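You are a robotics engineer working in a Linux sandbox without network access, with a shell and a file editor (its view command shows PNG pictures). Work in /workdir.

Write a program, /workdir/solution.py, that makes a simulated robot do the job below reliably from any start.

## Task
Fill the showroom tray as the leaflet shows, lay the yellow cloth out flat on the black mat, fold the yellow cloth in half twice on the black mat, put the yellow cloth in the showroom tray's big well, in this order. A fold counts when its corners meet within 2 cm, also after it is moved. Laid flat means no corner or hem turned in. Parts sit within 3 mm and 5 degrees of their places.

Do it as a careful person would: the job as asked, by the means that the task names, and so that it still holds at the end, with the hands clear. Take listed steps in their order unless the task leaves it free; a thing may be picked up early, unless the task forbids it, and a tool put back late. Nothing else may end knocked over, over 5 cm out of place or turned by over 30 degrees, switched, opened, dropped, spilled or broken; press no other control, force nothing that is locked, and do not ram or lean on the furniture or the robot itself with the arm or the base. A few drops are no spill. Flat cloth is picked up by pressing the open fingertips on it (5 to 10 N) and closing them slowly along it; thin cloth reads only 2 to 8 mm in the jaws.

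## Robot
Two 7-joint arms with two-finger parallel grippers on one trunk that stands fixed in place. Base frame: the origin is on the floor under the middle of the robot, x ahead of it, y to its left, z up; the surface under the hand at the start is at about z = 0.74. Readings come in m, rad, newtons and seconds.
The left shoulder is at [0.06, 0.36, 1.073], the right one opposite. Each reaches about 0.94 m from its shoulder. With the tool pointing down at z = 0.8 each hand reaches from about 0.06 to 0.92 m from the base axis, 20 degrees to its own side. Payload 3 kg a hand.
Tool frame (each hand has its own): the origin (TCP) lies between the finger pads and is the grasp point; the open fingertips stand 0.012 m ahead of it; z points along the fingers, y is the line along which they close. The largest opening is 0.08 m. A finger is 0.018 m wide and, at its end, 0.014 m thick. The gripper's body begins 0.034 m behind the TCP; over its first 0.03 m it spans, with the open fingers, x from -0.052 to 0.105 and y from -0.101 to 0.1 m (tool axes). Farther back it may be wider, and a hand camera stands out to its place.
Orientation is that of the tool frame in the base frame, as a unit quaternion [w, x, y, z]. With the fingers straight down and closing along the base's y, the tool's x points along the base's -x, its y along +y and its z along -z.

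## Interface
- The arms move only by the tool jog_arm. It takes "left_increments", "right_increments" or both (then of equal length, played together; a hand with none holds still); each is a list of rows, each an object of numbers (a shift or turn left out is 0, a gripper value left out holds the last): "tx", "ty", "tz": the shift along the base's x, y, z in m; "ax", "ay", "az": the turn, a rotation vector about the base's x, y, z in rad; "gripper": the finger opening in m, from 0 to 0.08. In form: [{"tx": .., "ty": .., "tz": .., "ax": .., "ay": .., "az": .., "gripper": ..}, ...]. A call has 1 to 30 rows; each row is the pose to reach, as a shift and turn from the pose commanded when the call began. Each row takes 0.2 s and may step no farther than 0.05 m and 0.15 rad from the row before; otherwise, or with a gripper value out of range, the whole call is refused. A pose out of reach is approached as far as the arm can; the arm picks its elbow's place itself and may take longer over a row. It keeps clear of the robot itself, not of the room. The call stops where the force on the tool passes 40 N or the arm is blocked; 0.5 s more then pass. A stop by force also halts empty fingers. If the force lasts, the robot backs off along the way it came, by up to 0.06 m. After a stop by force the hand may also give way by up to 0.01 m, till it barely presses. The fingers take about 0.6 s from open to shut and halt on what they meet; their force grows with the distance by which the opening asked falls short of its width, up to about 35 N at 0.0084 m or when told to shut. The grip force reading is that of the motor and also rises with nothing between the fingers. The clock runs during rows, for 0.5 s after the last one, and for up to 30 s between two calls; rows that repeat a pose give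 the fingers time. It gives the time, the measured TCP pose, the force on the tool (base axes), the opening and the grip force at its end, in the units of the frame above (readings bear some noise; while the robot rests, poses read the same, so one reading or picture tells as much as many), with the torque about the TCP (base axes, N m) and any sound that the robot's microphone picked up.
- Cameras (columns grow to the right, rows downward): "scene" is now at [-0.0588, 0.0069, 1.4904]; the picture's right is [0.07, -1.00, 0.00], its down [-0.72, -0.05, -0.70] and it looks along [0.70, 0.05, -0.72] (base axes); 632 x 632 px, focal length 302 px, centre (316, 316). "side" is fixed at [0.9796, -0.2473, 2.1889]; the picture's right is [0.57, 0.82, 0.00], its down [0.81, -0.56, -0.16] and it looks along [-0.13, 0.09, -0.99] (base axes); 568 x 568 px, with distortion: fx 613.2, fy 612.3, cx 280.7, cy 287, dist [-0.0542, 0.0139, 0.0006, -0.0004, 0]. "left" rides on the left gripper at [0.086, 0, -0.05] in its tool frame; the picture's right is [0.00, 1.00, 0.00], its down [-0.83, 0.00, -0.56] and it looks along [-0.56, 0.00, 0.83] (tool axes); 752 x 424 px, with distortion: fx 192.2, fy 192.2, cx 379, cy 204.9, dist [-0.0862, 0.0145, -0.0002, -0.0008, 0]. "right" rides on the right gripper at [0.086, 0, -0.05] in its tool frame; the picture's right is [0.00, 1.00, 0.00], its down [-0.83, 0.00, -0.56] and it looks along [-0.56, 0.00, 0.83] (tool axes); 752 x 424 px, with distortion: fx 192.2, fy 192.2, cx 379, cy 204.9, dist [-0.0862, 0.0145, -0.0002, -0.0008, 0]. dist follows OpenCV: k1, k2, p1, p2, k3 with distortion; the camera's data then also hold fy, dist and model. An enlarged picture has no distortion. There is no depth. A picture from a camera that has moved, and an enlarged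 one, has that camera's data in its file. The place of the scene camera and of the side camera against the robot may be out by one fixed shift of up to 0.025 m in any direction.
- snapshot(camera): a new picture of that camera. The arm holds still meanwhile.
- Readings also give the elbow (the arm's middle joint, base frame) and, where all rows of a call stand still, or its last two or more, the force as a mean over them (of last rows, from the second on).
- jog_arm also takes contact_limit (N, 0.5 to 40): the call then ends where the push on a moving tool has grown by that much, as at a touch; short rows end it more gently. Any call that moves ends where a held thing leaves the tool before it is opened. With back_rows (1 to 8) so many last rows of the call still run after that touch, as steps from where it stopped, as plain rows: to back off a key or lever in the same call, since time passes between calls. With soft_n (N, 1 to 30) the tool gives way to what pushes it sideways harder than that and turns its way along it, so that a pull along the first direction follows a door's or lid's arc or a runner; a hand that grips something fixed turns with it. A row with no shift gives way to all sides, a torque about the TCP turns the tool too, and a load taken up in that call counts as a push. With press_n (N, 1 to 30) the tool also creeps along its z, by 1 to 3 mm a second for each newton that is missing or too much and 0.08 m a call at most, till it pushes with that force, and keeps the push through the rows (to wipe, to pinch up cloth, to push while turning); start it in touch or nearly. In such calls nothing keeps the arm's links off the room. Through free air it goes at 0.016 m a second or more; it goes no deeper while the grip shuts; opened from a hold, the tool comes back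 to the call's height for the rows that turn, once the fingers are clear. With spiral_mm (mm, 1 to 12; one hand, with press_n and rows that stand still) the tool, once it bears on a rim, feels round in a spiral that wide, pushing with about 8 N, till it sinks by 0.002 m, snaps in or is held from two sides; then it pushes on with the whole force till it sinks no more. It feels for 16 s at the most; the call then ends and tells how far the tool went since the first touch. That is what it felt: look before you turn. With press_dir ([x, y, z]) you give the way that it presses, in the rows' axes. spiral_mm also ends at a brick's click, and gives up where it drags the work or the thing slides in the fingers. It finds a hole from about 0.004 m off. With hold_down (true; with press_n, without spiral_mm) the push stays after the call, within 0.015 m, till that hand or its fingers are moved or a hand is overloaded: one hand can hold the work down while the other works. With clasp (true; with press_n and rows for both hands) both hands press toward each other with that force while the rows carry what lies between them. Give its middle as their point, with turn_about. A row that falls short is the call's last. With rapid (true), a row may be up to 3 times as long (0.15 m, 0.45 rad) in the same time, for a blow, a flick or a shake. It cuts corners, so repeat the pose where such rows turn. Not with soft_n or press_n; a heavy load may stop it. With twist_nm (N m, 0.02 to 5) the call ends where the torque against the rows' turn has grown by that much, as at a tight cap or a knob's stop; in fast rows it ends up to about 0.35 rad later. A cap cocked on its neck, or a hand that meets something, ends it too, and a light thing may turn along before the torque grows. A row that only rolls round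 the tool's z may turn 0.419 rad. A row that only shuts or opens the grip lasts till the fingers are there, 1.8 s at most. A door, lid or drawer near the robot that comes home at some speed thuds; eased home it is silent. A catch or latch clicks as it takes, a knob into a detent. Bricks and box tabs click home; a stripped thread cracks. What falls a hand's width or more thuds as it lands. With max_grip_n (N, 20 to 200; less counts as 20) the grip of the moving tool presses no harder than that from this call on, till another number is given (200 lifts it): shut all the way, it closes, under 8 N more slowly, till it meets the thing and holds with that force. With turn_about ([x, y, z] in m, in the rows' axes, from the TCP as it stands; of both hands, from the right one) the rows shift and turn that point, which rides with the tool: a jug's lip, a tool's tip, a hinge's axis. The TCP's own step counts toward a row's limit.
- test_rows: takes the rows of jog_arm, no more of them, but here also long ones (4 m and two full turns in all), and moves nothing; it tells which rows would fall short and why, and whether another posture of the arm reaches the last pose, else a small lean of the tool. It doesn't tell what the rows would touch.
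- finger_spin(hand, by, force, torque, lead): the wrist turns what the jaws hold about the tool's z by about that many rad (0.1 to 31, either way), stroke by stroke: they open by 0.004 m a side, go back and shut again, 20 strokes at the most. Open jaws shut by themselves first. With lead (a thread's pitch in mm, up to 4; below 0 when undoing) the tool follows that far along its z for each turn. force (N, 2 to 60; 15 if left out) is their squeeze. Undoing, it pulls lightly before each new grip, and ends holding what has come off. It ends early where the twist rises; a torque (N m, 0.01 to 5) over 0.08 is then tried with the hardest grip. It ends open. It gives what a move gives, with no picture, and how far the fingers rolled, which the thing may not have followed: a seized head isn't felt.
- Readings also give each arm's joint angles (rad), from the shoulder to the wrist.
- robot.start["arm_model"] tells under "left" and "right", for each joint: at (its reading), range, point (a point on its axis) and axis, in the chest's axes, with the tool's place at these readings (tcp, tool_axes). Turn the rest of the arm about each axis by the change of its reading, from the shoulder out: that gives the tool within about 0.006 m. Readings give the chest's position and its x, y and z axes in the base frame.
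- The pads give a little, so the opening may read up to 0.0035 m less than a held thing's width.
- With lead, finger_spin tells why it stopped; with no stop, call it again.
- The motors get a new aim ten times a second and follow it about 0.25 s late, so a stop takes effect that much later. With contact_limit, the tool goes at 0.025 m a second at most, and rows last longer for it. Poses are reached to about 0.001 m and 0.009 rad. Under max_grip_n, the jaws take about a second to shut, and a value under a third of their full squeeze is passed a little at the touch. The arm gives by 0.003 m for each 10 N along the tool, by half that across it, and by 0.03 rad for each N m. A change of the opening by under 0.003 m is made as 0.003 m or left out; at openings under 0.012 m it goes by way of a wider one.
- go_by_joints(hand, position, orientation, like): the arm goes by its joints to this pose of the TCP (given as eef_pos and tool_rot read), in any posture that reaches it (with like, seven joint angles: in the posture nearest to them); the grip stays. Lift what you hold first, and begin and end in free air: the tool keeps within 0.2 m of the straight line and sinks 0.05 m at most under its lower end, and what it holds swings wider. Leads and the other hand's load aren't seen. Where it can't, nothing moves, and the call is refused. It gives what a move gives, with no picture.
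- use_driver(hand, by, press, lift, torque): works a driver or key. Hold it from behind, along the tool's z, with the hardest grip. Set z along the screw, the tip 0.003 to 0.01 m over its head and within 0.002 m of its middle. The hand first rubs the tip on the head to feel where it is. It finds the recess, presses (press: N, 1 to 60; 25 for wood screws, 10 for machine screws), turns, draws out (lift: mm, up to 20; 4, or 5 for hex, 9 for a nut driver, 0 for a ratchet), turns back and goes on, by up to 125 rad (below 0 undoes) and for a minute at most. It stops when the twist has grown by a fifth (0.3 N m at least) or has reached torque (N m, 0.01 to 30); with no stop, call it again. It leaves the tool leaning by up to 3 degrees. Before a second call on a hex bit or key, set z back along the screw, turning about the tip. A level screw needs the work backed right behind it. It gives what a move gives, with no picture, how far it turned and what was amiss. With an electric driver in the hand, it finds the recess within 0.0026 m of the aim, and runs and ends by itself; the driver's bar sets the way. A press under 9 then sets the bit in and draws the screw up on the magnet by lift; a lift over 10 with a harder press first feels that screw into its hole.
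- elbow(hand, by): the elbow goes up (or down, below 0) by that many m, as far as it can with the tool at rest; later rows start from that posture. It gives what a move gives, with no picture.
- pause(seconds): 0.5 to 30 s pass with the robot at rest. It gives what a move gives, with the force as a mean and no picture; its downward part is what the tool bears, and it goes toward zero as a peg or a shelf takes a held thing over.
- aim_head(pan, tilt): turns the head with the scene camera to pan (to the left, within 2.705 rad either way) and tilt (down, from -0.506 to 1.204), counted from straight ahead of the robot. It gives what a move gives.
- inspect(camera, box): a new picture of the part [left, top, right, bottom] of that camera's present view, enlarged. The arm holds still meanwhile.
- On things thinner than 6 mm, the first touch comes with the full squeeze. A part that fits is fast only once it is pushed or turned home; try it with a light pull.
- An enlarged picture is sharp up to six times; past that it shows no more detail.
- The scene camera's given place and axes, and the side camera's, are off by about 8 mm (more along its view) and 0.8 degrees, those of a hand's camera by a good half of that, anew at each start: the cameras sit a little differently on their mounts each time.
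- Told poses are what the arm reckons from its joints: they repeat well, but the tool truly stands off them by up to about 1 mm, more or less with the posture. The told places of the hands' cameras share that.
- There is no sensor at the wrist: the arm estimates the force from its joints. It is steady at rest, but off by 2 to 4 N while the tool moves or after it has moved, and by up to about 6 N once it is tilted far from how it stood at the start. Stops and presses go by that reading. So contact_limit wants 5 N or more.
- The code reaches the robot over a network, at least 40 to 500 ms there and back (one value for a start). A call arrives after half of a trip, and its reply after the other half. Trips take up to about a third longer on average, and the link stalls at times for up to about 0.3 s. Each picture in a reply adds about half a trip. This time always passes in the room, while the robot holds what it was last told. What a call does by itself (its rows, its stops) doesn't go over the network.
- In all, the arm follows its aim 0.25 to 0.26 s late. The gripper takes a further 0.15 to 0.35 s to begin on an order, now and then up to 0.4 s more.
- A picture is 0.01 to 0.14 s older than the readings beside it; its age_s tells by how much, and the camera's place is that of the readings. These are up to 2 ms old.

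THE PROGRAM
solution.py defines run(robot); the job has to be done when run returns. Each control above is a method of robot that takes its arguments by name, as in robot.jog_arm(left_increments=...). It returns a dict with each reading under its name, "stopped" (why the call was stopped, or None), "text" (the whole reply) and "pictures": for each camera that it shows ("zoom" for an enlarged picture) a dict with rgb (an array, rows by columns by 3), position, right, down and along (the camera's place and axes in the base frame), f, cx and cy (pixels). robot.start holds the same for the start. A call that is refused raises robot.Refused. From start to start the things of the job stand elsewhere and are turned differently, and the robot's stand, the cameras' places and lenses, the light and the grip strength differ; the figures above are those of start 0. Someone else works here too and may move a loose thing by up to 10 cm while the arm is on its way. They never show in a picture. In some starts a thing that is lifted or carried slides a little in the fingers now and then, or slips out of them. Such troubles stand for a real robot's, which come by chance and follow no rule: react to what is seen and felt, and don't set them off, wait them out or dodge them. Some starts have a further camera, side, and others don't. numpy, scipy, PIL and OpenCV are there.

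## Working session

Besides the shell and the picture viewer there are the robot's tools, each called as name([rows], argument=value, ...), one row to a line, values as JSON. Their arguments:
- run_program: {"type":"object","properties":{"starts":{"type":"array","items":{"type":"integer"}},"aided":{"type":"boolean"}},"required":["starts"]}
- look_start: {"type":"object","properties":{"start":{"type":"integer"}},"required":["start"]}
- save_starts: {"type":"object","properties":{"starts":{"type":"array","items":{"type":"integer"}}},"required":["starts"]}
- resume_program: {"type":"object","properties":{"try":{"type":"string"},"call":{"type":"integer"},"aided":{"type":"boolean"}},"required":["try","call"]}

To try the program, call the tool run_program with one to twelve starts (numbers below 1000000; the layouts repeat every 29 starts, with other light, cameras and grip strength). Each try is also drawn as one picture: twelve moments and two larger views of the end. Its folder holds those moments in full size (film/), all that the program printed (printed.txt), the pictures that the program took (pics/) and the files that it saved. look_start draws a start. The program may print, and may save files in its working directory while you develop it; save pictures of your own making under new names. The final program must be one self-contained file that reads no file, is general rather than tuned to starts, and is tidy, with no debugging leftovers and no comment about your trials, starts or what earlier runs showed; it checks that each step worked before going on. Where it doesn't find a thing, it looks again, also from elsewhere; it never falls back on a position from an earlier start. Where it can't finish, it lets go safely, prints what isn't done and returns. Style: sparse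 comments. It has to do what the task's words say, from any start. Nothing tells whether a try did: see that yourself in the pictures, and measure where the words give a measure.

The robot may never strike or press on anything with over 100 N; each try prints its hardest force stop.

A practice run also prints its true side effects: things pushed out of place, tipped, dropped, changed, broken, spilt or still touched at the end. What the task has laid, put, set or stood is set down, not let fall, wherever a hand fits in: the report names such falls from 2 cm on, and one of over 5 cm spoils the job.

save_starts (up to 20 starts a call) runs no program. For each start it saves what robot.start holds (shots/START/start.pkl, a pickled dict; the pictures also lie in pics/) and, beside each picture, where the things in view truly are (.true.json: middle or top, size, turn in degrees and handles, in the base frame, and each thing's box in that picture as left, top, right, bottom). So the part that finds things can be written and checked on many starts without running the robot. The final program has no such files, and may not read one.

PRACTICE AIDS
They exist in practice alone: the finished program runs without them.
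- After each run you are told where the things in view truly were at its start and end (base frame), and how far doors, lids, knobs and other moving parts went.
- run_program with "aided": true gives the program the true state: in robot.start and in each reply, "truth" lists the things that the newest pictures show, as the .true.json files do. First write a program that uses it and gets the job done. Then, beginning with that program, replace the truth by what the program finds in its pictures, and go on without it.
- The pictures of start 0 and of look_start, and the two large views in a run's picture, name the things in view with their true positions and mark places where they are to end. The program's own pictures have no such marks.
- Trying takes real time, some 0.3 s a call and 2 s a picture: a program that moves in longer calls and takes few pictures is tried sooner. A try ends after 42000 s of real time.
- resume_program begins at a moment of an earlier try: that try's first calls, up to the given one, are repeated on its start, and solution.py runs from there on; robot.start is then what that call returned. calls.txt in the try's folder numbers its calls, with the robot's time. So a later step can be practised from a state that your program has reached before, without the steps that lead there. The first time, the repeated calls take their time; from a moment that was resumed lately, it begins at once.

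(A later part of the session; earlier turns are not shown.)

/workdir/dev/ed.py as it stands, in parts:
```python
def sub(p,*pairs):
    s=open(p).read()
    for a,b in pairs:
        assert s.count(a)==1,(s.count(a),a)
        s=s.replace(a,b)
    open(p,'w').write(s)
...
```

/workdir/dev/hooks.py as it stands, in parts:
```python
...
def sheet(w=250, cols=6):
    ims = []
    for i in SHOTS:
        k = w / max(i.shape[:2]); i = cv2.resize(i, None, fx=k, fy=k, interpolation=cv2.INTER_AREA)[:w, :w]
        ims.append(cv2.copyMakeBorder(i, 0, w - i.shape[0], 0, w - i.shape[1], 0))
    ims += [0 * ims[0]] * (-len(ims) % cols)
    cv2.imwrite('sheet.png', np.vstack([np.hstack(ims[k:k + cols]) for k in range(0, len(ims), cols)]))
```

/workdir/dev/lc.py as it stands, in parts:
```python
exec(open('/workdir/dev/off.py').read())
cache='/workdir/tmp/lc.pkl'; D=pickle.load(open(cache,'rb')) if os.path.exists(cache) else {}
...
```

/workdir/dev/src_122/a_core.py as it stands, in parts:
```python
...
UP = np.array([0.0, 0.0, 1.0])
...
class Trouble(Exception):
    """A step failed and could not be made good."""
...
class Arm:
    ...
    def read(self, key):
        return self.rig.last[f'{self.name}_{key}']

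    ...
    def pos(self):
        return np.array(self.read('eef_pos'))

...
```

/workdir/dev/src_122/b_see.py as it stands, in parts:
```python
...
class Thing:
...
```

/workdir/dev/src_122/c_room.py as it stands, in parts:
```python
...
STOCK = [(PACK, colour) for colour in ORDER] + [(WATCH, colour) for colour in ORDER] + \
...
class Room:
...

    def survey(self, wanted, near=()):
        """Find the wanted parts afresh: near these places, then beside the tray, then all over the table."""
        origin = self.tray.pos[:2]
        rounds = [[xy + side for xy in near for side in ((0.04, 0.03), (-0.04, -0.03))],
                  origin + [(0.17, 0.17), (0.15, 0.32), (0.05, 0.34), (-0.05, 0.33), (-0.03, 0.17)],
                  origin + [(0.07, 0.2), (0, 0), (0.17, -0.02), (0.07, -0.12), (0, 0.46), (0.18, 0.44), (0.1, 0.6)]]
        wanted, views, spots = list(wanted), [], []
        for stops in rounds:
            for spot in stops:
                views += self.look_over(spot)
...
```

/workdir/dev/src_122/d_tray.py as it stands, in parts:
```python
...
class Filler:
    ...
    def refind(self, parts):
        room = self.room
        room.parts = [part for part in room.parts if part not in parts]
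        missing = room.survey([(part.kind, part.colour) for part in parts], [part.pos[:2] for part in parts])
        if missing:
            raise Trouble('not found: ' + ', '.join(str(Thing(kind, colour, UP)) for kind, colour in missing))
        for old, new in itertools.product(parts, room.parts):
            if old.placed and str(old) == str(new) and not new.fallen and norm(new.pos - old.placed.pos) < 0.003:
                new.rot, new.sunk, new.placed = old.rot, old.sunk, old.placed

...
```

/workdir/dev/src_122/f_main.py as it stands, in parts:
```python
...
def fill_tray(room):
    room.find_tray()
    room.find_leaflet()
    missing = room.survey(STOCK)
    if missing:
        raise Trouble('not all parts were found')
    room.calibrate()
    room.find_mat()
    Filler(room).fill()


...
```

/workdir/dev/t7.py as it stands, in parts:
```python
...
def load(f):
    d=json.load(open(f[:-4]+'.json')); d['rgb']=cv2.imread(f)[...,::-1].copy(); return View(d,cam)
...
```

View /tmp/p238.png

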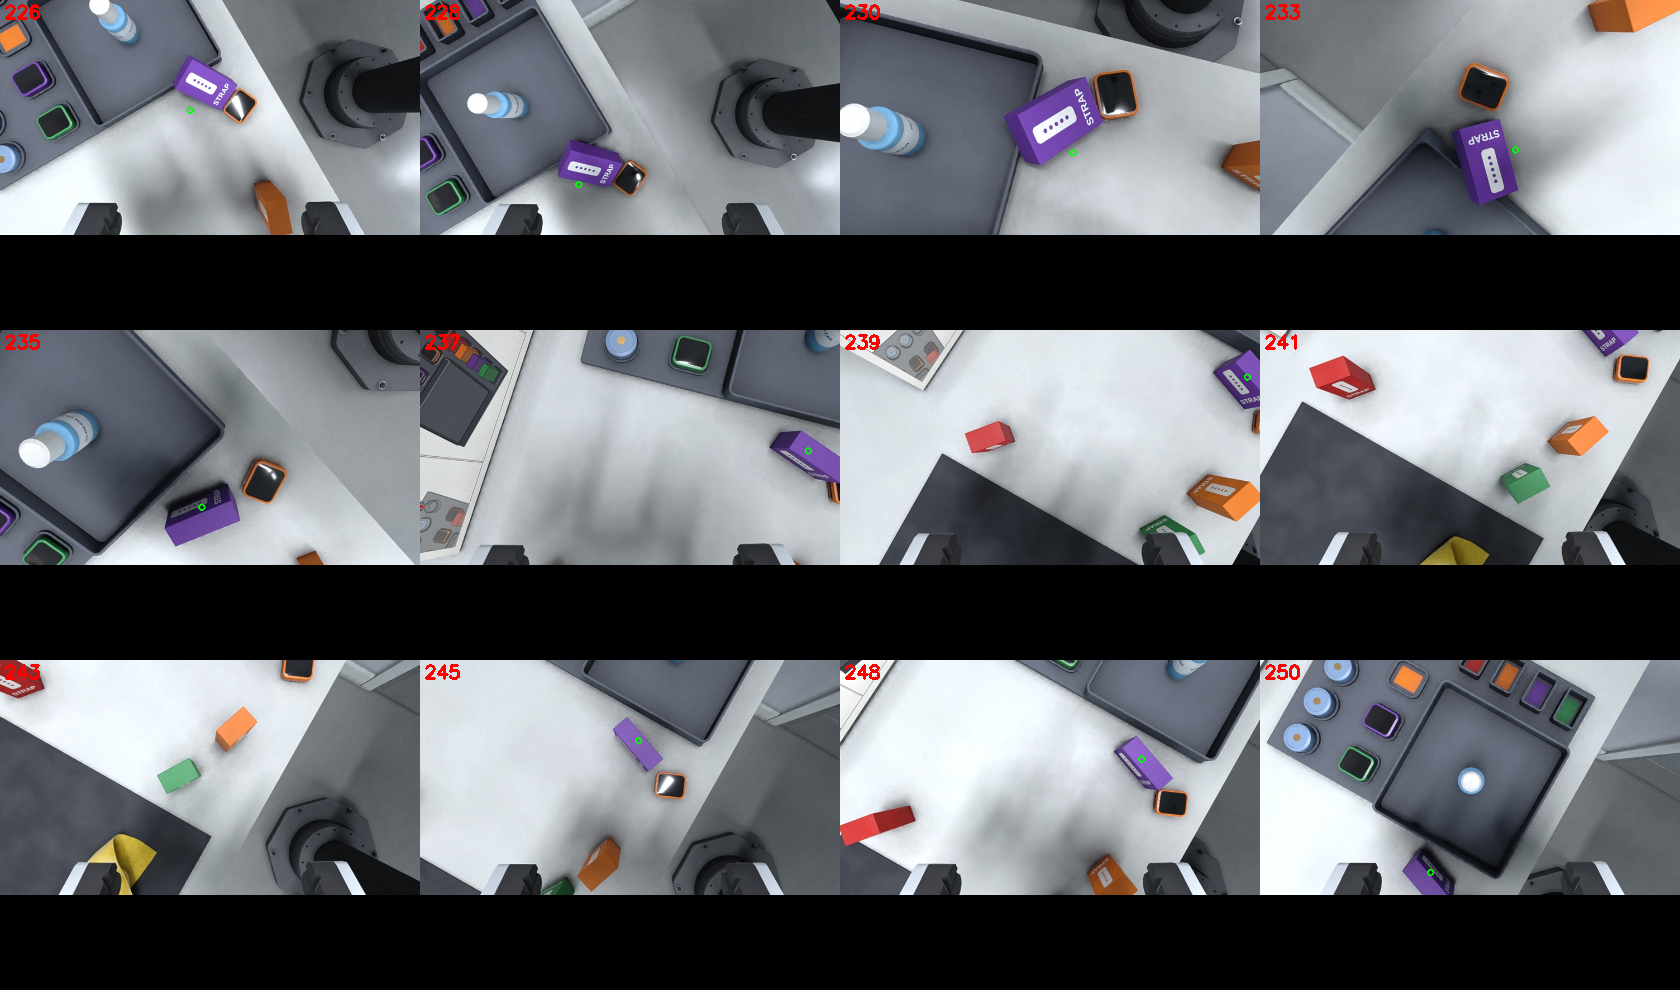

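```bash
cd /workdir; python3 - <<'E'
import sys; sys.path.insert(0,'dev')
from ed import sub
sub('src/c_room.py',("    def survey(self, wanted, near=()):\n",'''    def locate(self, wanted, near=()):
        """Find these parts; one that moves between two pictures takes a new survey."""
        for _ in range(3):
            wanted = self.survey(wanted, near)
            if not wanted:
                return
        raise Trouble('not found: ' + ', '.join(str(Thing(kind, colour, UP)) for kind, colour in wanted))

    def survey(self, wanted, near):
'''))
sub('src/d_tray.py',('''        missing = room.survey([(part.kind, part.colour) for part in parts], [part.pos[:2] for part in parts])
        if missing:
            raise Trouble('not found: ' + ', '.join(str(Thing(kind, colour, UP)) for kind, colour in missing))
''','''        room.locate([(part.kind, part.colour) for part in parts], [part.pos[:2] for part in parts])
'''))
sub('src/f_main.py',('''    missing = room.survey(STOCK)
    if missing:
        raise Trouble('not all parts were found')
''','''    room.locate(STOCK)
'''))
E
grep -n "survey" src/*.py dev/hooks.py dev/dbg.py; for r in runs/125_*; do echo -n "$(basename $r): "; grep -hE "MEET|> dress|> stow" $r/log.txt | awk '{if ($2=="MEET") printf "%s/%s ", $3, $5; else printf "%s ", $3}'; echo -n " looks "; grep -c LOOK $r/log.txt; done; sed -n '/> fold_once/,$p' runs/125_start249/log.txt | grep -E "LOOK|MEET|dress|split|corner" | sed -E 's/diag \[[^]]*\] //; s/\| open [0-9.]+ //' | cut -c1-230
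```

```text
src/c_room.py:247:        """Find these parts; one that moves between two pictures takes a new survey."""
src/c_room.py:249:            wanted = self.survey(wanted, near)
src/c_room.py:254:    def survey(self, wanted, near):
125_start235: 14/10 stow 7/10  looks 28
125_start237: 18/12 dress 10/7 stow 14/14 dress 10/11  looks 10
125_start238:  looks 0
125_start239: 24/18 dress 13/10 stow 9/8  looks 15
125_start244: 30/28 dress 13/24 stow 29/27 dress 21/27 dress 15/30  looks 50
125_start245: 21/16 dress 18/14 stow 10/11  looks 10
125_start246: 15/18 stow 6/14  looks 8
125_start247: 19/9 dress 17/12 stow 15/18 dress 13/13 dress 1/9  looks 23
125_start248: 11/7 stow 6/4  looks 8
125_start249: 21/16 dress 14/13 stow 14/23 dress 11/22  looks 10
125_start250: 21/26 dress 13/25 stow 19/35 dress 25/26 dress 28/23 33/34 dress 23/24 dress 24/25  looks 50
125_start251: 43/16 dress 20/19 dress 13/17 22/14 dress 19/15 dress 17/16 stow 19/17 dress 7/11  looks 25
    corner [477.  86.] expected [477.  86.] [[479, 90, 730], [479, 83, 741], [675, -114, 741], [670, -104, 741]]
    corner [628. 210.] expected [630. 207.] [[676, 70, 887], [680, 64, 882], [581, 79, 743], [587, 85, 744]]
    corner [581.  79.] expected [586.  79.] [[677, 70, 887], [680, 64, 882], [581, 79, 743], [587, 85, 744]]
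992   turn -0.33875519618750455 [-0.0611 -0.0359] split 0
1042 LOOK f2 28% at [668 119] sides [143 138 127 141] dent 0 bulge 6 short 135 flaws [] gaps [10 16  8  5  8 11] top 0.778 [[582, 86, 747], [588, 86, 755], [581, 79, 743], [586, 85, 744]]
1051 MEET 21 true 16 [-16. -13.]
1051  > dress [-0.008 -0.006]
1076 LOOK f2 28% at [666 117] sides [139 141 127 144] dent 0 bulge 8 short 129 flaws [] gaps [11 11  8  5  5 13] top 0.779 [[582, 83, 745], [582, 77, 754], [581, 79, 743], [586, 85, 744]]
1086 MEET 14 true 13 [ -6. -13.]
1122 LOOK f2 26% at [568 138] sides [138 143 119 136] dent 0 bulge 8 short 135 flaws [] gaps [ 9 14  8  8  8 15] top 0.777 [[481, 110, 738], [476, 111, 746], [484, 103, 738], [489, 109, 739]]
1142 LOOK f2 26% at [555 141] sides [132 144 119 130] dent 1 bulge 11 short 131 flaws [] gaps [11 16  8  7  8 17] top 0.777 [[475, 114, 719], [466, 114, 725], [478, 107, 717], [482, 113, 720]]
1214 LOOK f2 27% at [ 648 -384] sides [131 139 148 105] dent 0 bulge 14 short 131 flaws [] gaps [12 14  9 12  3 23] top 0.779 [[702, -316, 750], [706, -305, 749], [699, -317, 751], [692, -323, 751]]
1219 MEET 14 true 23 [ 9. 11.]
1219  > dress [0.005 0.007]
1238 LOOK f2 27% at [ 648 -383] sides [128 140 146 110] dent 0 bulge 11 short 1 flaws [] gaps [12 10 12 12  4 22] top 0.781 [[702, -316, 750], [706, -305, 749], [700, -313, 750], [692, -322, 751]]
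1243 MEET 11 true 22 [ 5. 10.]
```

```bash
cd /workdir; cat > dev/brief.py <<'E'
import sys,re
for r in sys.argv[1:]:
    t=open(r+'/log.txt').read(); t=t[t.find('TRAY FILLED'):]; out=[]
    for l in t.split('\n'):
        if 'LOOK' in l:
            a=re.search(r'(\d+)%',l).group(1); f=re.search(r'flaws (\[[^]]*\])',l).group(1); s=re.search(r'short (-?\d+)',l).group(1)
            out.append(a+('' if f=='[]' else f.replace(' ','')+'s'+s))
        elif 'MEET' in l: out.append('M'+'/'.join(l.split()[2:5:2]))
        elif 'carry failed' in l: out.append('LOST')
        elif 'split' in l: out.append('split'+l.split()[-1])
        elif re.search(r'  > ',l):
            n=l.split()[2]
            if n!='spread': out.append({'move':'mv','fetch':'FETCH','uncurl':'unc','fold_once':'F1','fold_again':'F2'}.get(n,n))
        elif 'taut' in l: out.append('>')
    print(r.split('/')[-1],' '.join(out),'\n')
E
python3 dev/brief.py runs/125_start{244,250,247,251,235} runs/120_start20{5,7} runs/121_start234
```

```text
125_start244 32 mv 33 > 39 > 53 LOST 23 mv 29 > 35 mv 37 > 24 FETCH 46 > 28 > 46 FETCH 38 > 34 > 42 FETCH 45 > 65 > 80 > 73 mv 102[23,20,53,10]s17 > 85 > 73 > 66 mv 103[13,31,18,35]s9 unc mv 102[12,33,24,39]s11 103[15,20,21,36]s10 mv 103[15,20,21,31]s7 unc 104[14,20,23,34]s7 > 87 > 76 mv 105[9,16,43,12]s12 unc 107[11,16,42,10]s7 > 89 > 76 mv 105[12,24,15,34]s8 unc 106[19,20,18,21]s4 F1 F2 split4 28 M30/28 dress 29 M13/24 shove 25 shove 25 stow 27 M29/27 dress 26 M21/27 dress 26 M15/30 FETCH 40 > 55 > 41 > 36 > 40 FETCH 34 > 39 

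125_start250 30 mv 28 > 38 > 46 FETCH 38 > 31 > 48 FETCH 41 > 47 > 47 FETCH 30 > 32 > 32 FETCH 48 > 59 > 63 > 80 > 78 mv 103[8,49,11,15]s14 > 89 > 73 mv 104[19,10,16,13]s3 mv 105[17,8,16,13]s7 F1 F2 split3 28 M21/26 dress 28 M13/25 shove 27 stow 28 M19/35 dress 27 M25/26 dress 28 M28/23 FETCH 47 > 52 LOST 26 > 55 > 77 > 74 mv 102[26,11,33,17]s10 unc 103[17,8,28,23]s8 unc 105[17,10,29,16]s7 > 88 > 80 > 73 mv 101[9,11,23,29]s8 unc 104[10,12,24,23]s5 mv 102[9,12,23,22]s5 F1 mv 102[11,13,21,24]s6 F1 F2 split2 28 M33/34 dress 29 M23/24 dress 30 M24/25 > 34 > 71 

125_start247 31 mv 33 > 52 > 46 > 37 > 33 FETCH 41 LOST 26 > 28 FETCH 28 > 50 > 63 mv 95 > 83 > 76 mv 104[14,9,20,7]s2 F1 mv 104[14,7,21,9]s3 F1 F2 split8 28 M19/9 dress 28 M17/12 shove 28 stow 28 M15/18 dress 27 M13/13 dress 27 M1/9 

125_start251 30 > 50 > 64 > 71 mv 101[12,19,22,17]s9 F1 F2 split2 28 M43/16 dress 29 M20/19 dress 29 M13/17 > 24 > 22 FETCH 39 > 90 > 73 mv 102[21,16,38,12]s12 unc 105[17,14,26,12]s6 > 88 > 77 > 74 mv 104[9,10,12,11]s3 F1 F2 split0 28 M22/14 dress 28 M19/15 dress 29 M17/16 shove 28 stow 28 M19/17 dress 27 M7/11 

125_start235 28 > 58 mv 73 > 62 > 32 mv 33 > 37 mv 42 > 46 FETCH 25 > 38 mv 55 > 57 > 72 > 71 mv 102[22,16,13,10]s5 mv 103[21,23,8,10]s12 > 84 > 75 mv 104[9,27,11,9]s5 unc mv 104[9,27,8,12]s6 mv 98[33,29,10,26]s15 mv 91 89 mv 105[8,25,10,11]s4 F1 F2 split10 26 M14/10 shove 25 stow 26 M7/10 

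120_start205 33 mv 34 > 58 > 45 mv 52 > 66 mv 105[8,17,9,15]s3 mv 105[8,16,10,12]s2 F1 mv 105[9,20,9,13]s2 mv 106[8,22,9,10]s5 F1 mv 105[8,18,9,13]s2 mv FETCH 44 > 37 > 22 FETCH 49 > 49 mv 74 > 74 mv 102[10,32,11,15]s9 unc mv 102[9,35,11,16]s10 103[9,21,12,14]s5 mv 104[8,23,11,13]s5 F1 mv 103[9,23,11,16]s6 F1 F2 split2 28 M27/19 mv 32 > 26 mv 33 > 48 FETCH 36 > 45 mv 52 > 40 mv 66 > 70 mv 97[8,113,35,17]s34 > 85 mv 80 > 78 > 75 mv 104[19,13,28,11]s6 unc mv 103[22,9,29,12]s7 107[18,10,12,12]s2 mv 106[14,7,10,13]s3 F1 mv 105[19,6,11,13]s3 F1 F2 split9 30 

120_start207 30 mv 32 > 57 > 62 > 66 > 59 mv 60 > 47 mv 47 > 69 > 76 > 77 > 68 > 41 > 73 > 71 mv 101[26,10,50,15]s19 > 86 LOST 19 > 30 mv 31 > 37 FETCH 27 > 36 mv 38 > 28 FETCH 36 > 43 mv 45 > 37 FETCH 30 > 28 > 27 FETCH 31 > 50 > 66 > 82 > 75 mv 103[38,7,53,7]s11 > 86 > 73 mv 104[9,29,8,54]s14 > 86 > 85 > 74 

121_start234 33 mv 34 > 54 mv 57 mv 62 > 52 mv 62 > 52 mv 69 > 73 mv 99[17,12,98,11]s28 > 85 > 75 mv 104[11,20,14,8]s3 F1 mv 103[12,17,14,9]s2 F1 F2 split19 28 > 26 mv 25 > 23 FETCH 36 > 34 mv 33 > 48 FETCH 41 > 57 > 34 > 40 > 79 > 74 mv 101[18,6,93,9]s27 > 86 > 75 mv 103[10,20,8,28]s7 unc 104[9,18,8,24]s5 F1 F2 split0 27 M34/27 > 24 mv 33 mv 34 mv 37 mv 38 > 33 FETCH 39 LOST 26 > 40 FETCH 35 > 55 > 38 mv 36 > 42 mv FETCH 44 > 55 > 68 > 77 > 74 mv 102[21,12,28,7]s10 unc mv 102[33,14,19,6]s9 104[28,10,9,5]s6 mv 104[21,12,8,6]s4 F1 F2 split2 27 M18/13 shove 26 stow 26 M19/16 
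```

```bash
cd /workdir; python3 - <<'E'
import cv2
for s in (244,250):
    im=cv2.imread(f'runs/125_start{s}/sheet.png'); print(im.shape)
E
grep -n "def sheet" -A14 dev/*.py | head -40; grep -n "^def top" -A16 dev/dbg.py dev/hooks.py | head -30; sed -n '/TRAY FILLED/,$p' runs/125_start250/log.txt | grep -E "pair|taut|fetch [lr]|pinched" | head -44 | sed -E 's/\|.*//' | cut -c1-120
```

```text
(3250, 1500, 3)
(3500, 1500, 3)
dev/hooks.py:62:def sheet(w=250, cols=6):
dev/hooks.py-63-    ims = []
dev/hooks.py-64-    for i in SHOTS:
dev/hooks.py-65-        k = w / max(i.shape[:2]); i = cv2.resize(i, None, fx=k, fy=k, interpolation=cv2.INTER_AREA)[:w, :w]
dev/hooks.py-66-        ims.append(cv2.copyMakeBorder(i, 0, w - i.shape[0], 0, w - i.shape[1], 0))
dev/hooks.py-67-    ims += [0 * ims[0]] * (-len(ims) % cols)
dev/hooks.py-68-    cv2.imwrite('sheet.png', np.vstack([np.hstack(ims[k:k + cols]) for k in range(0, len(ims), cols)]))
dev/hooks.py:51:def top(tag, o, v=None):
dev/hooks.py-52-    v = v or LAST[0]; c = o.middle; g = mesh(c - 0.22, c + 0.22, 0.0007)[::-1, ::-1]
dev/hooks.py-53-    im = sample(v.rgb, v.project(np.dstack([g, np.full(g.shape[:2], 0.744)])))[..., ::-1].copy()
dev/hooks.py-54-    f = lambda p: (int((c[1] + 0.22 - p[1]) / 0.0007), int((c[0] + 0.22 - p[0]) / 0.0007))
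dev/hooks.py-55-    for t in o.tips: cv2.line(im, f(t.pos), f(t.pos - 0.015 * t.inward), (0, 0, 255), 2); cv2.putText(im, '%.0f' % (t.merit * 10), f(t.pos - 0.025 * t.inward), 0, 0.7, (0, 0, 255), 2)
dev/hooks.py-56-    for k, p in enumerate(SPY[0].own()): cv2.circle(im, f(p), 7, (255, 0, 0), 2)
dev/hooks.py-57-    cv2.putText(im, '%s %.0f%%' % (tag, 100 * o.area / 0.0729), (5, 30), 0, 1.0, (0, 0, 255), 2); SHOTS.append(im); sheet()
dev/hooks.py-58-LAST = [None]
dev/hooks.py-59-_oi = Outline.__init__
dev/hooks.py-60-def _oi2(self, view, *a, **k): LAST[0] = view; _oi(self, view, *a, **k)
dev/hooks.py-61-Outline.__init__ = _oi2
dev/hooks.py-62-def sheet(w=250, cols=6):
dev/hooks.py-63-    ims = []
dev/hooks.py-64-    for i in SHOTS:
dev/hooks.py-65-        k = w / max(i.shape[:2]); i = cv2.resize(i, None, fx=k, fy=k, interpolation=cv2.INTER_AREA)[:w, :w]
dev/hooks.py-66-        ims.append(cv2.copyMakeBorder(i, 0, w - i.shape[0], 0, w - i.shape[1], 0))
dev/hooks.py-67-    ims += [0 * ims[0]] * (-len(ims) % cols)
496   pair 7.45 [0.8091 0.3492] [0.7416 0.1395] -1.0 [-0.0162 -0.0366]
525   pair 6.88 [0.7936 0.3332] [0.7457 0.1164] 1.0 [-0. -0.]
    pinched 0.0031 0.0026 
546   taut 0.235 0.112 0.29
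578   pair 1.48 [0.7241 0.0741] [ 0.7619 -0.0464] -1.0 [-0.  0.]
    pinched 0.0018 0.0021 
604   taut 0.246 0.148 0.42
627   fetch left [ 0.6955 -0.0189]
    pinched 0.0021 
682   pair 1.27 [0.6473 0.1029] [0.7338 0.0126] -1.0 [-0. -0.]
    pinched 0.0026 0.0018 
710   taut 0.12 0.136 0.22
735   pair 5.47 [0.6965 0.1727] [ 0.8125 -0.0587] -1.0 [-0. -0.]
    pinched 0.0016 0.0021 
759   taut 0.308 0.136 0.43
781   fetch left [0.7943 0.1787]
    pinched 0.0018 
819   pair 1.16 [0.6411 0.2448] [0.6089 0.0543] -1.0 [ 0. -0.]
    pinched 0.0026 0.0026 
847   taut 0.21 0.144 0.39
883   pair 1.48 [0.758  0.1183] [ 0.6977 -0.049 ] -1.0 [-0. -0.]
    pinched 0.0023 0.0018 
905   taut 0.244 0.164 0.44
928   fetch right [ 0.8083 -0.0955]
    pinched 0.0026 
969   pair 5.97 [0.6489 0.1836] [ 0.6017 -0.0157] -1.0 [ 0. -0.]
    pinched 0.0021 0.0026 
998   taut 0.251 0.076 0.22
1021   pair 5.56 [0.8177 0.1462] [ 0.7615 -0.1149] -1.0 [-0.  0.]
    pinched 0.0026 0.0023 
1045   taut 0.319 0.084 0.21
1072   fetch left [0.7489 0.0572]
    pinched 0.0 
    pinched 0.0018 
1130   pair 1.94 [0.5963 0.0728] [0.7268 0.0186] -1.0 [ 0. -0.]
    pinched 0.0018 0.0021 
1159   taut 0.123 0.24 0.52
1182   pair 0.59 [0.6424 0.0802] [ 0.6505 -0.0525] -1.0 [0. 0.]
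    pinched 0.0021 0.0021 
1204   taut 0.146 0.2 0.57
1229   pair 2.65 [0.6642 0.1393] [ 0.6732 -0.0421] -1.0 [ 0. -0.]
    pinched 0.0018 0.0021 
1256   taut 0.171 0.22 0.69
1280   pair 1.92 [0.6313 0.1035] [ 0.6462 -0.092 ] -1.0 [0. 0.]
```

```bash
cd /workdir; python3 - <<'E'
import cv2, numpy as np
a=cv2.imread('runs/125_start250/sheet.png')[:1000]; b=cv2.imread('runs/125_start244/sheet.png')[:1000]
cv2.imwrite('/tmp/early.png',np.vstack([a,b]))
E
```

```text
(no output)
```

View /tmp/early.png

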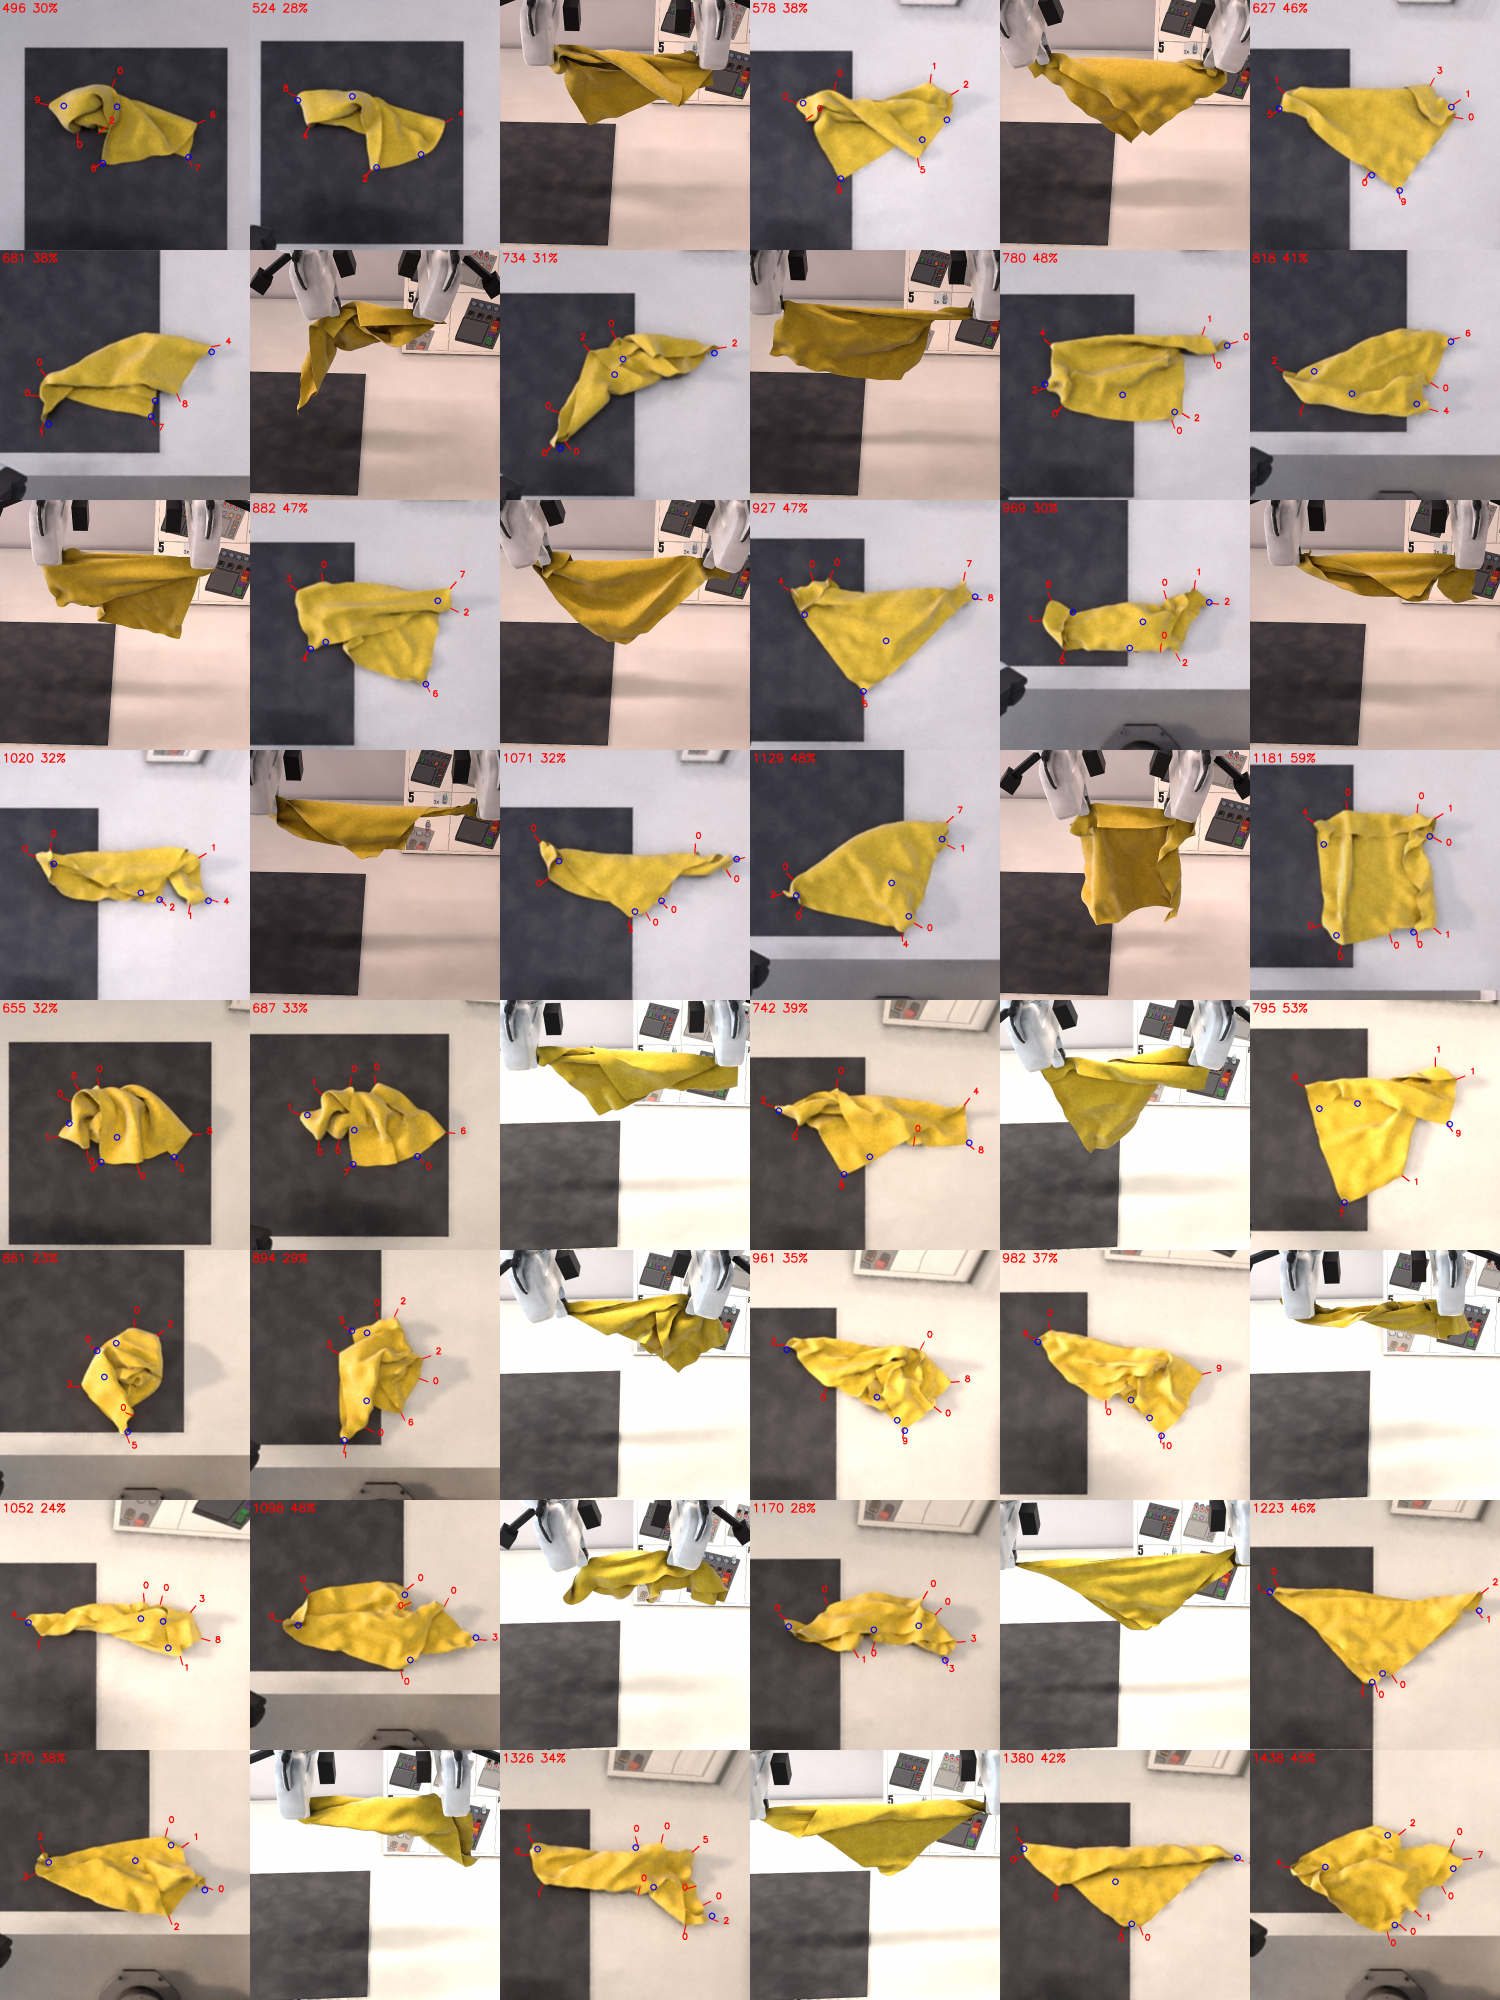

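```bash
cd /workdir; cat > dev/chain.py <<'E'
import re,glob,numpy as np,collections,sys
T=[]
for f in sorted(glob.glob('runs/*/log.txt')):
    n=int(f.split('/')[1].split('_')[0])
    if n<int(sys.argv[1]): continue
    prev=None; act=None; info={}; before=None
    for l in open(f):
        if 'LOOK' in l and '%' in l:
            a=int(re.search(r'(\d+)%',l).group(1))
            if prev is not None and act: T.append(dict(run=f.split('/')[1],a=prev,b=a,act=act,before=before,t=int(l.split()[0]),**info)); before=act
            prev=a; act=None; info={}
        elif ' pair ' in l: info['merit']=float(l.split()[2]); v=[float(x) for x in re.findall(r'-?\d+\.?\d*',l.split('pair')[1])]; info['span']=np.hypot(v[1]-v[3],v[2]-v[4]); info['way']=v[5]
        elif 'taut' in l: act='spread'; info['w'],info['len'],info['ha']=map(float,l.split()[2:5])
        elif re.search(r'fetch [lr]',l): act='fetch'
        elif 'carry failed' in l and prev is not None: act='lost'; info['why']=l[:150]
        elif 'pinched' in l: info['pw']=[float(x) for x in l.split('|')[0].split()[1:]]
bins=[0,36,43,50,56,62,70,80,95]
if __name__=='__main__':
  print(len(T),collections.Counter(t['act'] for t in T))
  for act in ('spread','fetch'):
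    for bef in (None,'fetch','spread','lost'):
        for lo,hi in zip(bins,bins[1:]):
            b=sorted(t['b'] for t in T if t['act']==act and t['before']==bef and lo<=t['a']<hi)
            if b: print(act,'after',bef,f'{lo}-{hi}',len(b),'mean %.0f'%np.mean(b),'P>=55 %.2f'%np.mean(np.array(b)>=55),b if len(b)<26 else np.percentile(b,[5,25,50,75,95]))
  for t in T:
    if t['act']=='lost': print(t['run'],t['a'],t.get('pw'),t['why'].strip())
E
python3 dev/chain.py 105
```

```text
647 Counter({'spread': 581, 'fetch': 54, 'lost': 12})
spread after None 0-36 49 mean 58 P>=55 0.63 [38.4 50.  58.  65.  81.2]
spread after None 36-43 3 mean 59 P>=55 0.67 [50, 57, 69]
spread after None 43-50 2 mean 58 P>=55 0.50 [48, 69]
spread after fetch 0-36 17 mean 44 P>=55 0.18 [28, 32, 34, 36, 38, 38, 39, 41, 43, 46, 49, 50, 50, 53, 55, 58, 59]
spread after fetch 36-43 23 mean 53 P>=55 0.43 [31, 34, 34, 38, 43, 44, 45, 45, 47, 47, 48, 50, 51, 55, 57, 57, 62, 63, 66, 69, 69, 73, 90]
spread after fetch 43-50 8 mean 49 P>=55 0.38 [28, 37, 44, 49, 52, 55, 59, 65]
spread after fetch 50-56 1 mean 47 P>=55 0.00 [47]
spread after fetch 62-70 1 mean 47 P>=55 0.00 [47]
spread after fetch 70-80 1 mean 49 P>=55 0.00 [49]
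spread after spread 0-36 37 mean 41 P>=55 0.19 [23.8 27.  37.  48.  73.4]
spread after spread 36-43 25 mean 45 P>=55 0.28 [22, 24, 28, 28, 31, 33, 33, 33, 35, 36, 37, 37, 40, 42, 46, 46, 48, 53, 56, 62, 66, 68, 72, 73, 79]
spread after spread 43-50 28 mean 55 P>=55 0.50 [37.   46.25 53.5  65.25 75.65]
spread after spread 50-56 34 mean 61 P>=55 0.68 [37.65 48.75 63.   69.5  83.4 ]
spread after spread 56-62 35 mean 63 P>=55 0.69 [42.7 53.  66.  73.  79. ]
spread after spread 62-70 43 mean 68 P>=55 0.84 [42.8 66.  71.  76.  80. ]
spread after spread 70-80 45 mean 72 P>=55 1.00 [62.6 70.  73.  75.  79. ]
spread after spread 80-95 117 mean 80 P>=55 1.00 [73.  75.  79.  82.  88.4]
spread after lost 0-36 9 mean 38 P>=55 0.11 [28, 30, 35, 35, 37, 38, 40, 46, 55]
spread after lost 50-56 1 mean 71 P>=55 1.00 [71]
spread after lost 62-70 1 mean 87 P>=55 1.00 [87]
fetch after fetch 0-36 1 mean 39 P>=55 0.00 [39]
fetch after spread 0-36 25 mean 39 P>=55 0.04 [28, 28, 28, 29, 31, 31, 34, 35, 36, 36, 36, 38, 38, 39, 39, 39, 39, 40, 41, 46, 47, 48, 49, 49, 63]
fetch after spread 36-43 9 mean 35 P>=55 0.00 [27, 30, 31, 31, 34, 35, 35, 44, 45]
fetch after spread 43-50 14 mean 38 P>=55 0.07 [25, 30, 31, 36, 36, 38, 38, 38, 38, 39, 40, 41, 41, 58]
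fetch after spread 50-56 2 mean 38 P>=55 0.00 [36, 41]
fetch after spread 80-95 1 mean 50 P>=55 0.00 [50]
fetch after lost 36-43 1 mean 40 P>=55 0.00 [40]
106_start179 94 [0.0062, 0.0019] 1259   carry failed stopped in row 5 (left hand): the held thing left the tool; the commanded pose is now the measured one 0.0 0.0019
113_start193 94 [0.0028, 0.0022] 1498   carry failed None 0.0 0.0022
113_start193 90 [0.0071, 0.0077] 2086   carry failed stopped in row 3 (left hand): the force on the tool changed by as much as was asked; the commanded pose now lies on the row's line
120_start207 86 [0.0081, 0.002] 1450   carry failed stopped in row 4 (left hand): the force on the tool changed by as much as was asked; the commanded pose now lies on the row's line
121_start216 32 [0.0026, 0.0022] 654   carry failed stopped in row 16 (left hand): the force on the tool changed by as much as was asked; the commanded pose now lies on the row's line
121_start234 39 [0.0021] 2388   carry failed stopped in row 4 (left hand): the force on the tool changed by as much as was asked; the commanded pose now lies on the row's line
121_start236 28 [0.0045, 0.0019] 3910   carry failed stopped in row 8 (left hand): the held thing left the tool; the commanded pose is now the measured one 0.0 0.0019
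121_start242 85 [0.0018, 0.0018] 2580   carry failed stopped in row 10 (left hand): the arm was blocked (arm near the other arm); the commanded pose is now the measured one 0.0018 0.0
125_start239 36 [0.0018, 0.0046] 661   carry failed stopped in row 13 (right hand): the held thing left the tool; the commanded pose is now the measured one 0.0018 0.0
125_start244 53 [0.0018, 0.0017] 830   carry failed stopped in row 16 (right hand): the force on the tool changed by as much as was asked; the commanded pose now lies on the row's lin
125_start247 41 [0.0019, 0.0038] 1001   carry failed stopped in row 8 (right hand): the force on the tool changed by as much as was asked; the commanded pose now lies on the row's lin
125_start250 52 [0.0018, 0.0086] 1909   carry failed stopped in row 7 (right hand): the held thing left the tool; the commanded pose is now the measured one 0.0018 0.0
```

```bash
cd /workdir; grep -n "views.pkl\|VIEWS" dev/dbg.py dev/hooks.py | cut -c1-260; ls -la runs/125_start250/views.pkl; ls runs/125_start250/pics | tail -4; ls runs/1[01]*/pics -d | wc -l; cat runs/125_start250/pics/$(ls runs/125_start250/pics | grep json | tail -1) | cut -c1-600; df -h /workdir | tail -1; nproc
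```

```text
dev/hooks.py:2:VIEWS = []; SPY = []
dev/hooks.py:8:        VIEWS.append((_i.stack()[1].function + '/' + _i.stack()[2].function + '@%.0f' % SPY[0].t, pack_view(v, SPY[0].things)))
dev/hooks.py:44:    pickle.dump(VIEWS, open('views.pkl', 'wb'))
-rw-r--r-- 1 agent agent 73156175 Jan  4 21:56 runs/125_start250/views.pkl
983_zoom.json
983_zoom.png
994_zoom.json
994_zoom.png
45
{"position": [0.6092, 0.0761, 1.0958], "right": [-0.4613, -0.8872, 0.005], "down": [-0.8872, 0.4613, -0.0071], "along": [0.004, -0.0077, -1.0], "f": 219.9, "cx": 376.3, "cy": 267.6, "age_s": 0.033}
/dev/vda        252G   16G   67G  19% /
2
```

```bash
cd /workdir; grep -n "def pack_view" -A5 dev/*.py | cut -c1-220; ls runs/*/views.pkl | awk -F'[/_]' '$2>=60' | wc -l;  ls runs/*/views.pkl | awk -F'[/_]' '$2>=105' | wc -l; grep -n "def own" -A3 dev/dbg.py | cut -c1-200; cat > dev/tipdata.py <<'E'
exec(open('/workdir/dev/off.py').read())
import re
out=pickle.load(open('/workdir/dev/tips.pkl','rb')) if os.path.exists('/workdir/dev/tips.pkl') else {}
for f in sorted(glob.glob('/workdir/runs/*/views.pkl')):
    run=f.split('/')[-2]
    if int(run.split('_')[0])<80 or run in out or not os.path.exists(f.replace('views.pkl','log.txt')): continue
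    looks={}
    for l in open(f.replace('views.pkl','log.txt')):
        m=re.match(r'(\d+) LOOK f(\d) (\d+)% at \[ *(-?\d+) +(-?\d+)\]',l)
        if m and m.group(2)=='0' and int(m.group(3))<80: looks[int(m.group(1))]=np.array([int(m.group(4)),int(m.group(5))])/1000
    out[run]={}
    if not looks: continue
    try: V=pickle.load(open(f,'rb'))
    except Exception as e: print(run,e); continue
    for tag,d in V:
        t=int(tag.split('@')[1])
        if tag.startswith('view_of') and t in looks: out[run][t]=(looks[t],d)
print(len(out),sum(map(len,out.values())))
pickle.dump(out,open('/workdir/dev/tips.pkl','wb'))
d=[v for r in out.values() for v in r.values()][-1][1]; print(d.keys()); print([t for t in d.get('things',d.get('truth')) if 'cloth' in t['name']])
E
timeout 550 python3 dev/tipdata.py
```

```text
dev/dbg.py:33:def pack_view(v, things=None):
dev/dbg.py-34-    d = {k: x for k, x in vars(v).items() if k not in ('camera', 'tints', 'rgb', 'hidden')}
dev/dbg.py-35-    d['png'] = cv2.imencode('.png', v.rgb)[1]; d['name'] = v.camera.name; d['mount'] = v.camera.mount.copy(); d['gain'] = v.camera.gain.copy(); d['things'] = things
dev/dbg.py-36-    return d
155
72
31:    def own(s): return np.array(s.cloth['own_corners'])
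32-    def tell(s, tag): print(tag, s.cloth['own_corners'], s.cloth['lies_open'], s.cloth['top_z'])
33-def pack_view(v, things=None):
34-    d = {k: x for k, x in vars(v).items() if k not in ('camera', 'tints', 'rgb', 'hidden')}
135 922
dict_keys(['told_pos', 'told_rot', 'focal', 'centre', 'dist', 'size', 'hands', 'png', 'name', 'mount', 'gain', 'things'])
[{'name': 'yellow cloth', 'centre': [0.575, 0.164, 0.729], 'corners': [[0.698, 0.3, 0.744], [0.501, 0.292, 0.661], [0.501, 0.028, 0.686], [0.693, 0.033, 0.751]], 'top_z': 0.753, 'own_corners': [[0.698, 0.3, 0.744], [0.501, 0.292, 0.661], [0.504, 0.027, 0.663], [0.693, 0.033, 0.751]], 'lies_open': 0.7}]
```

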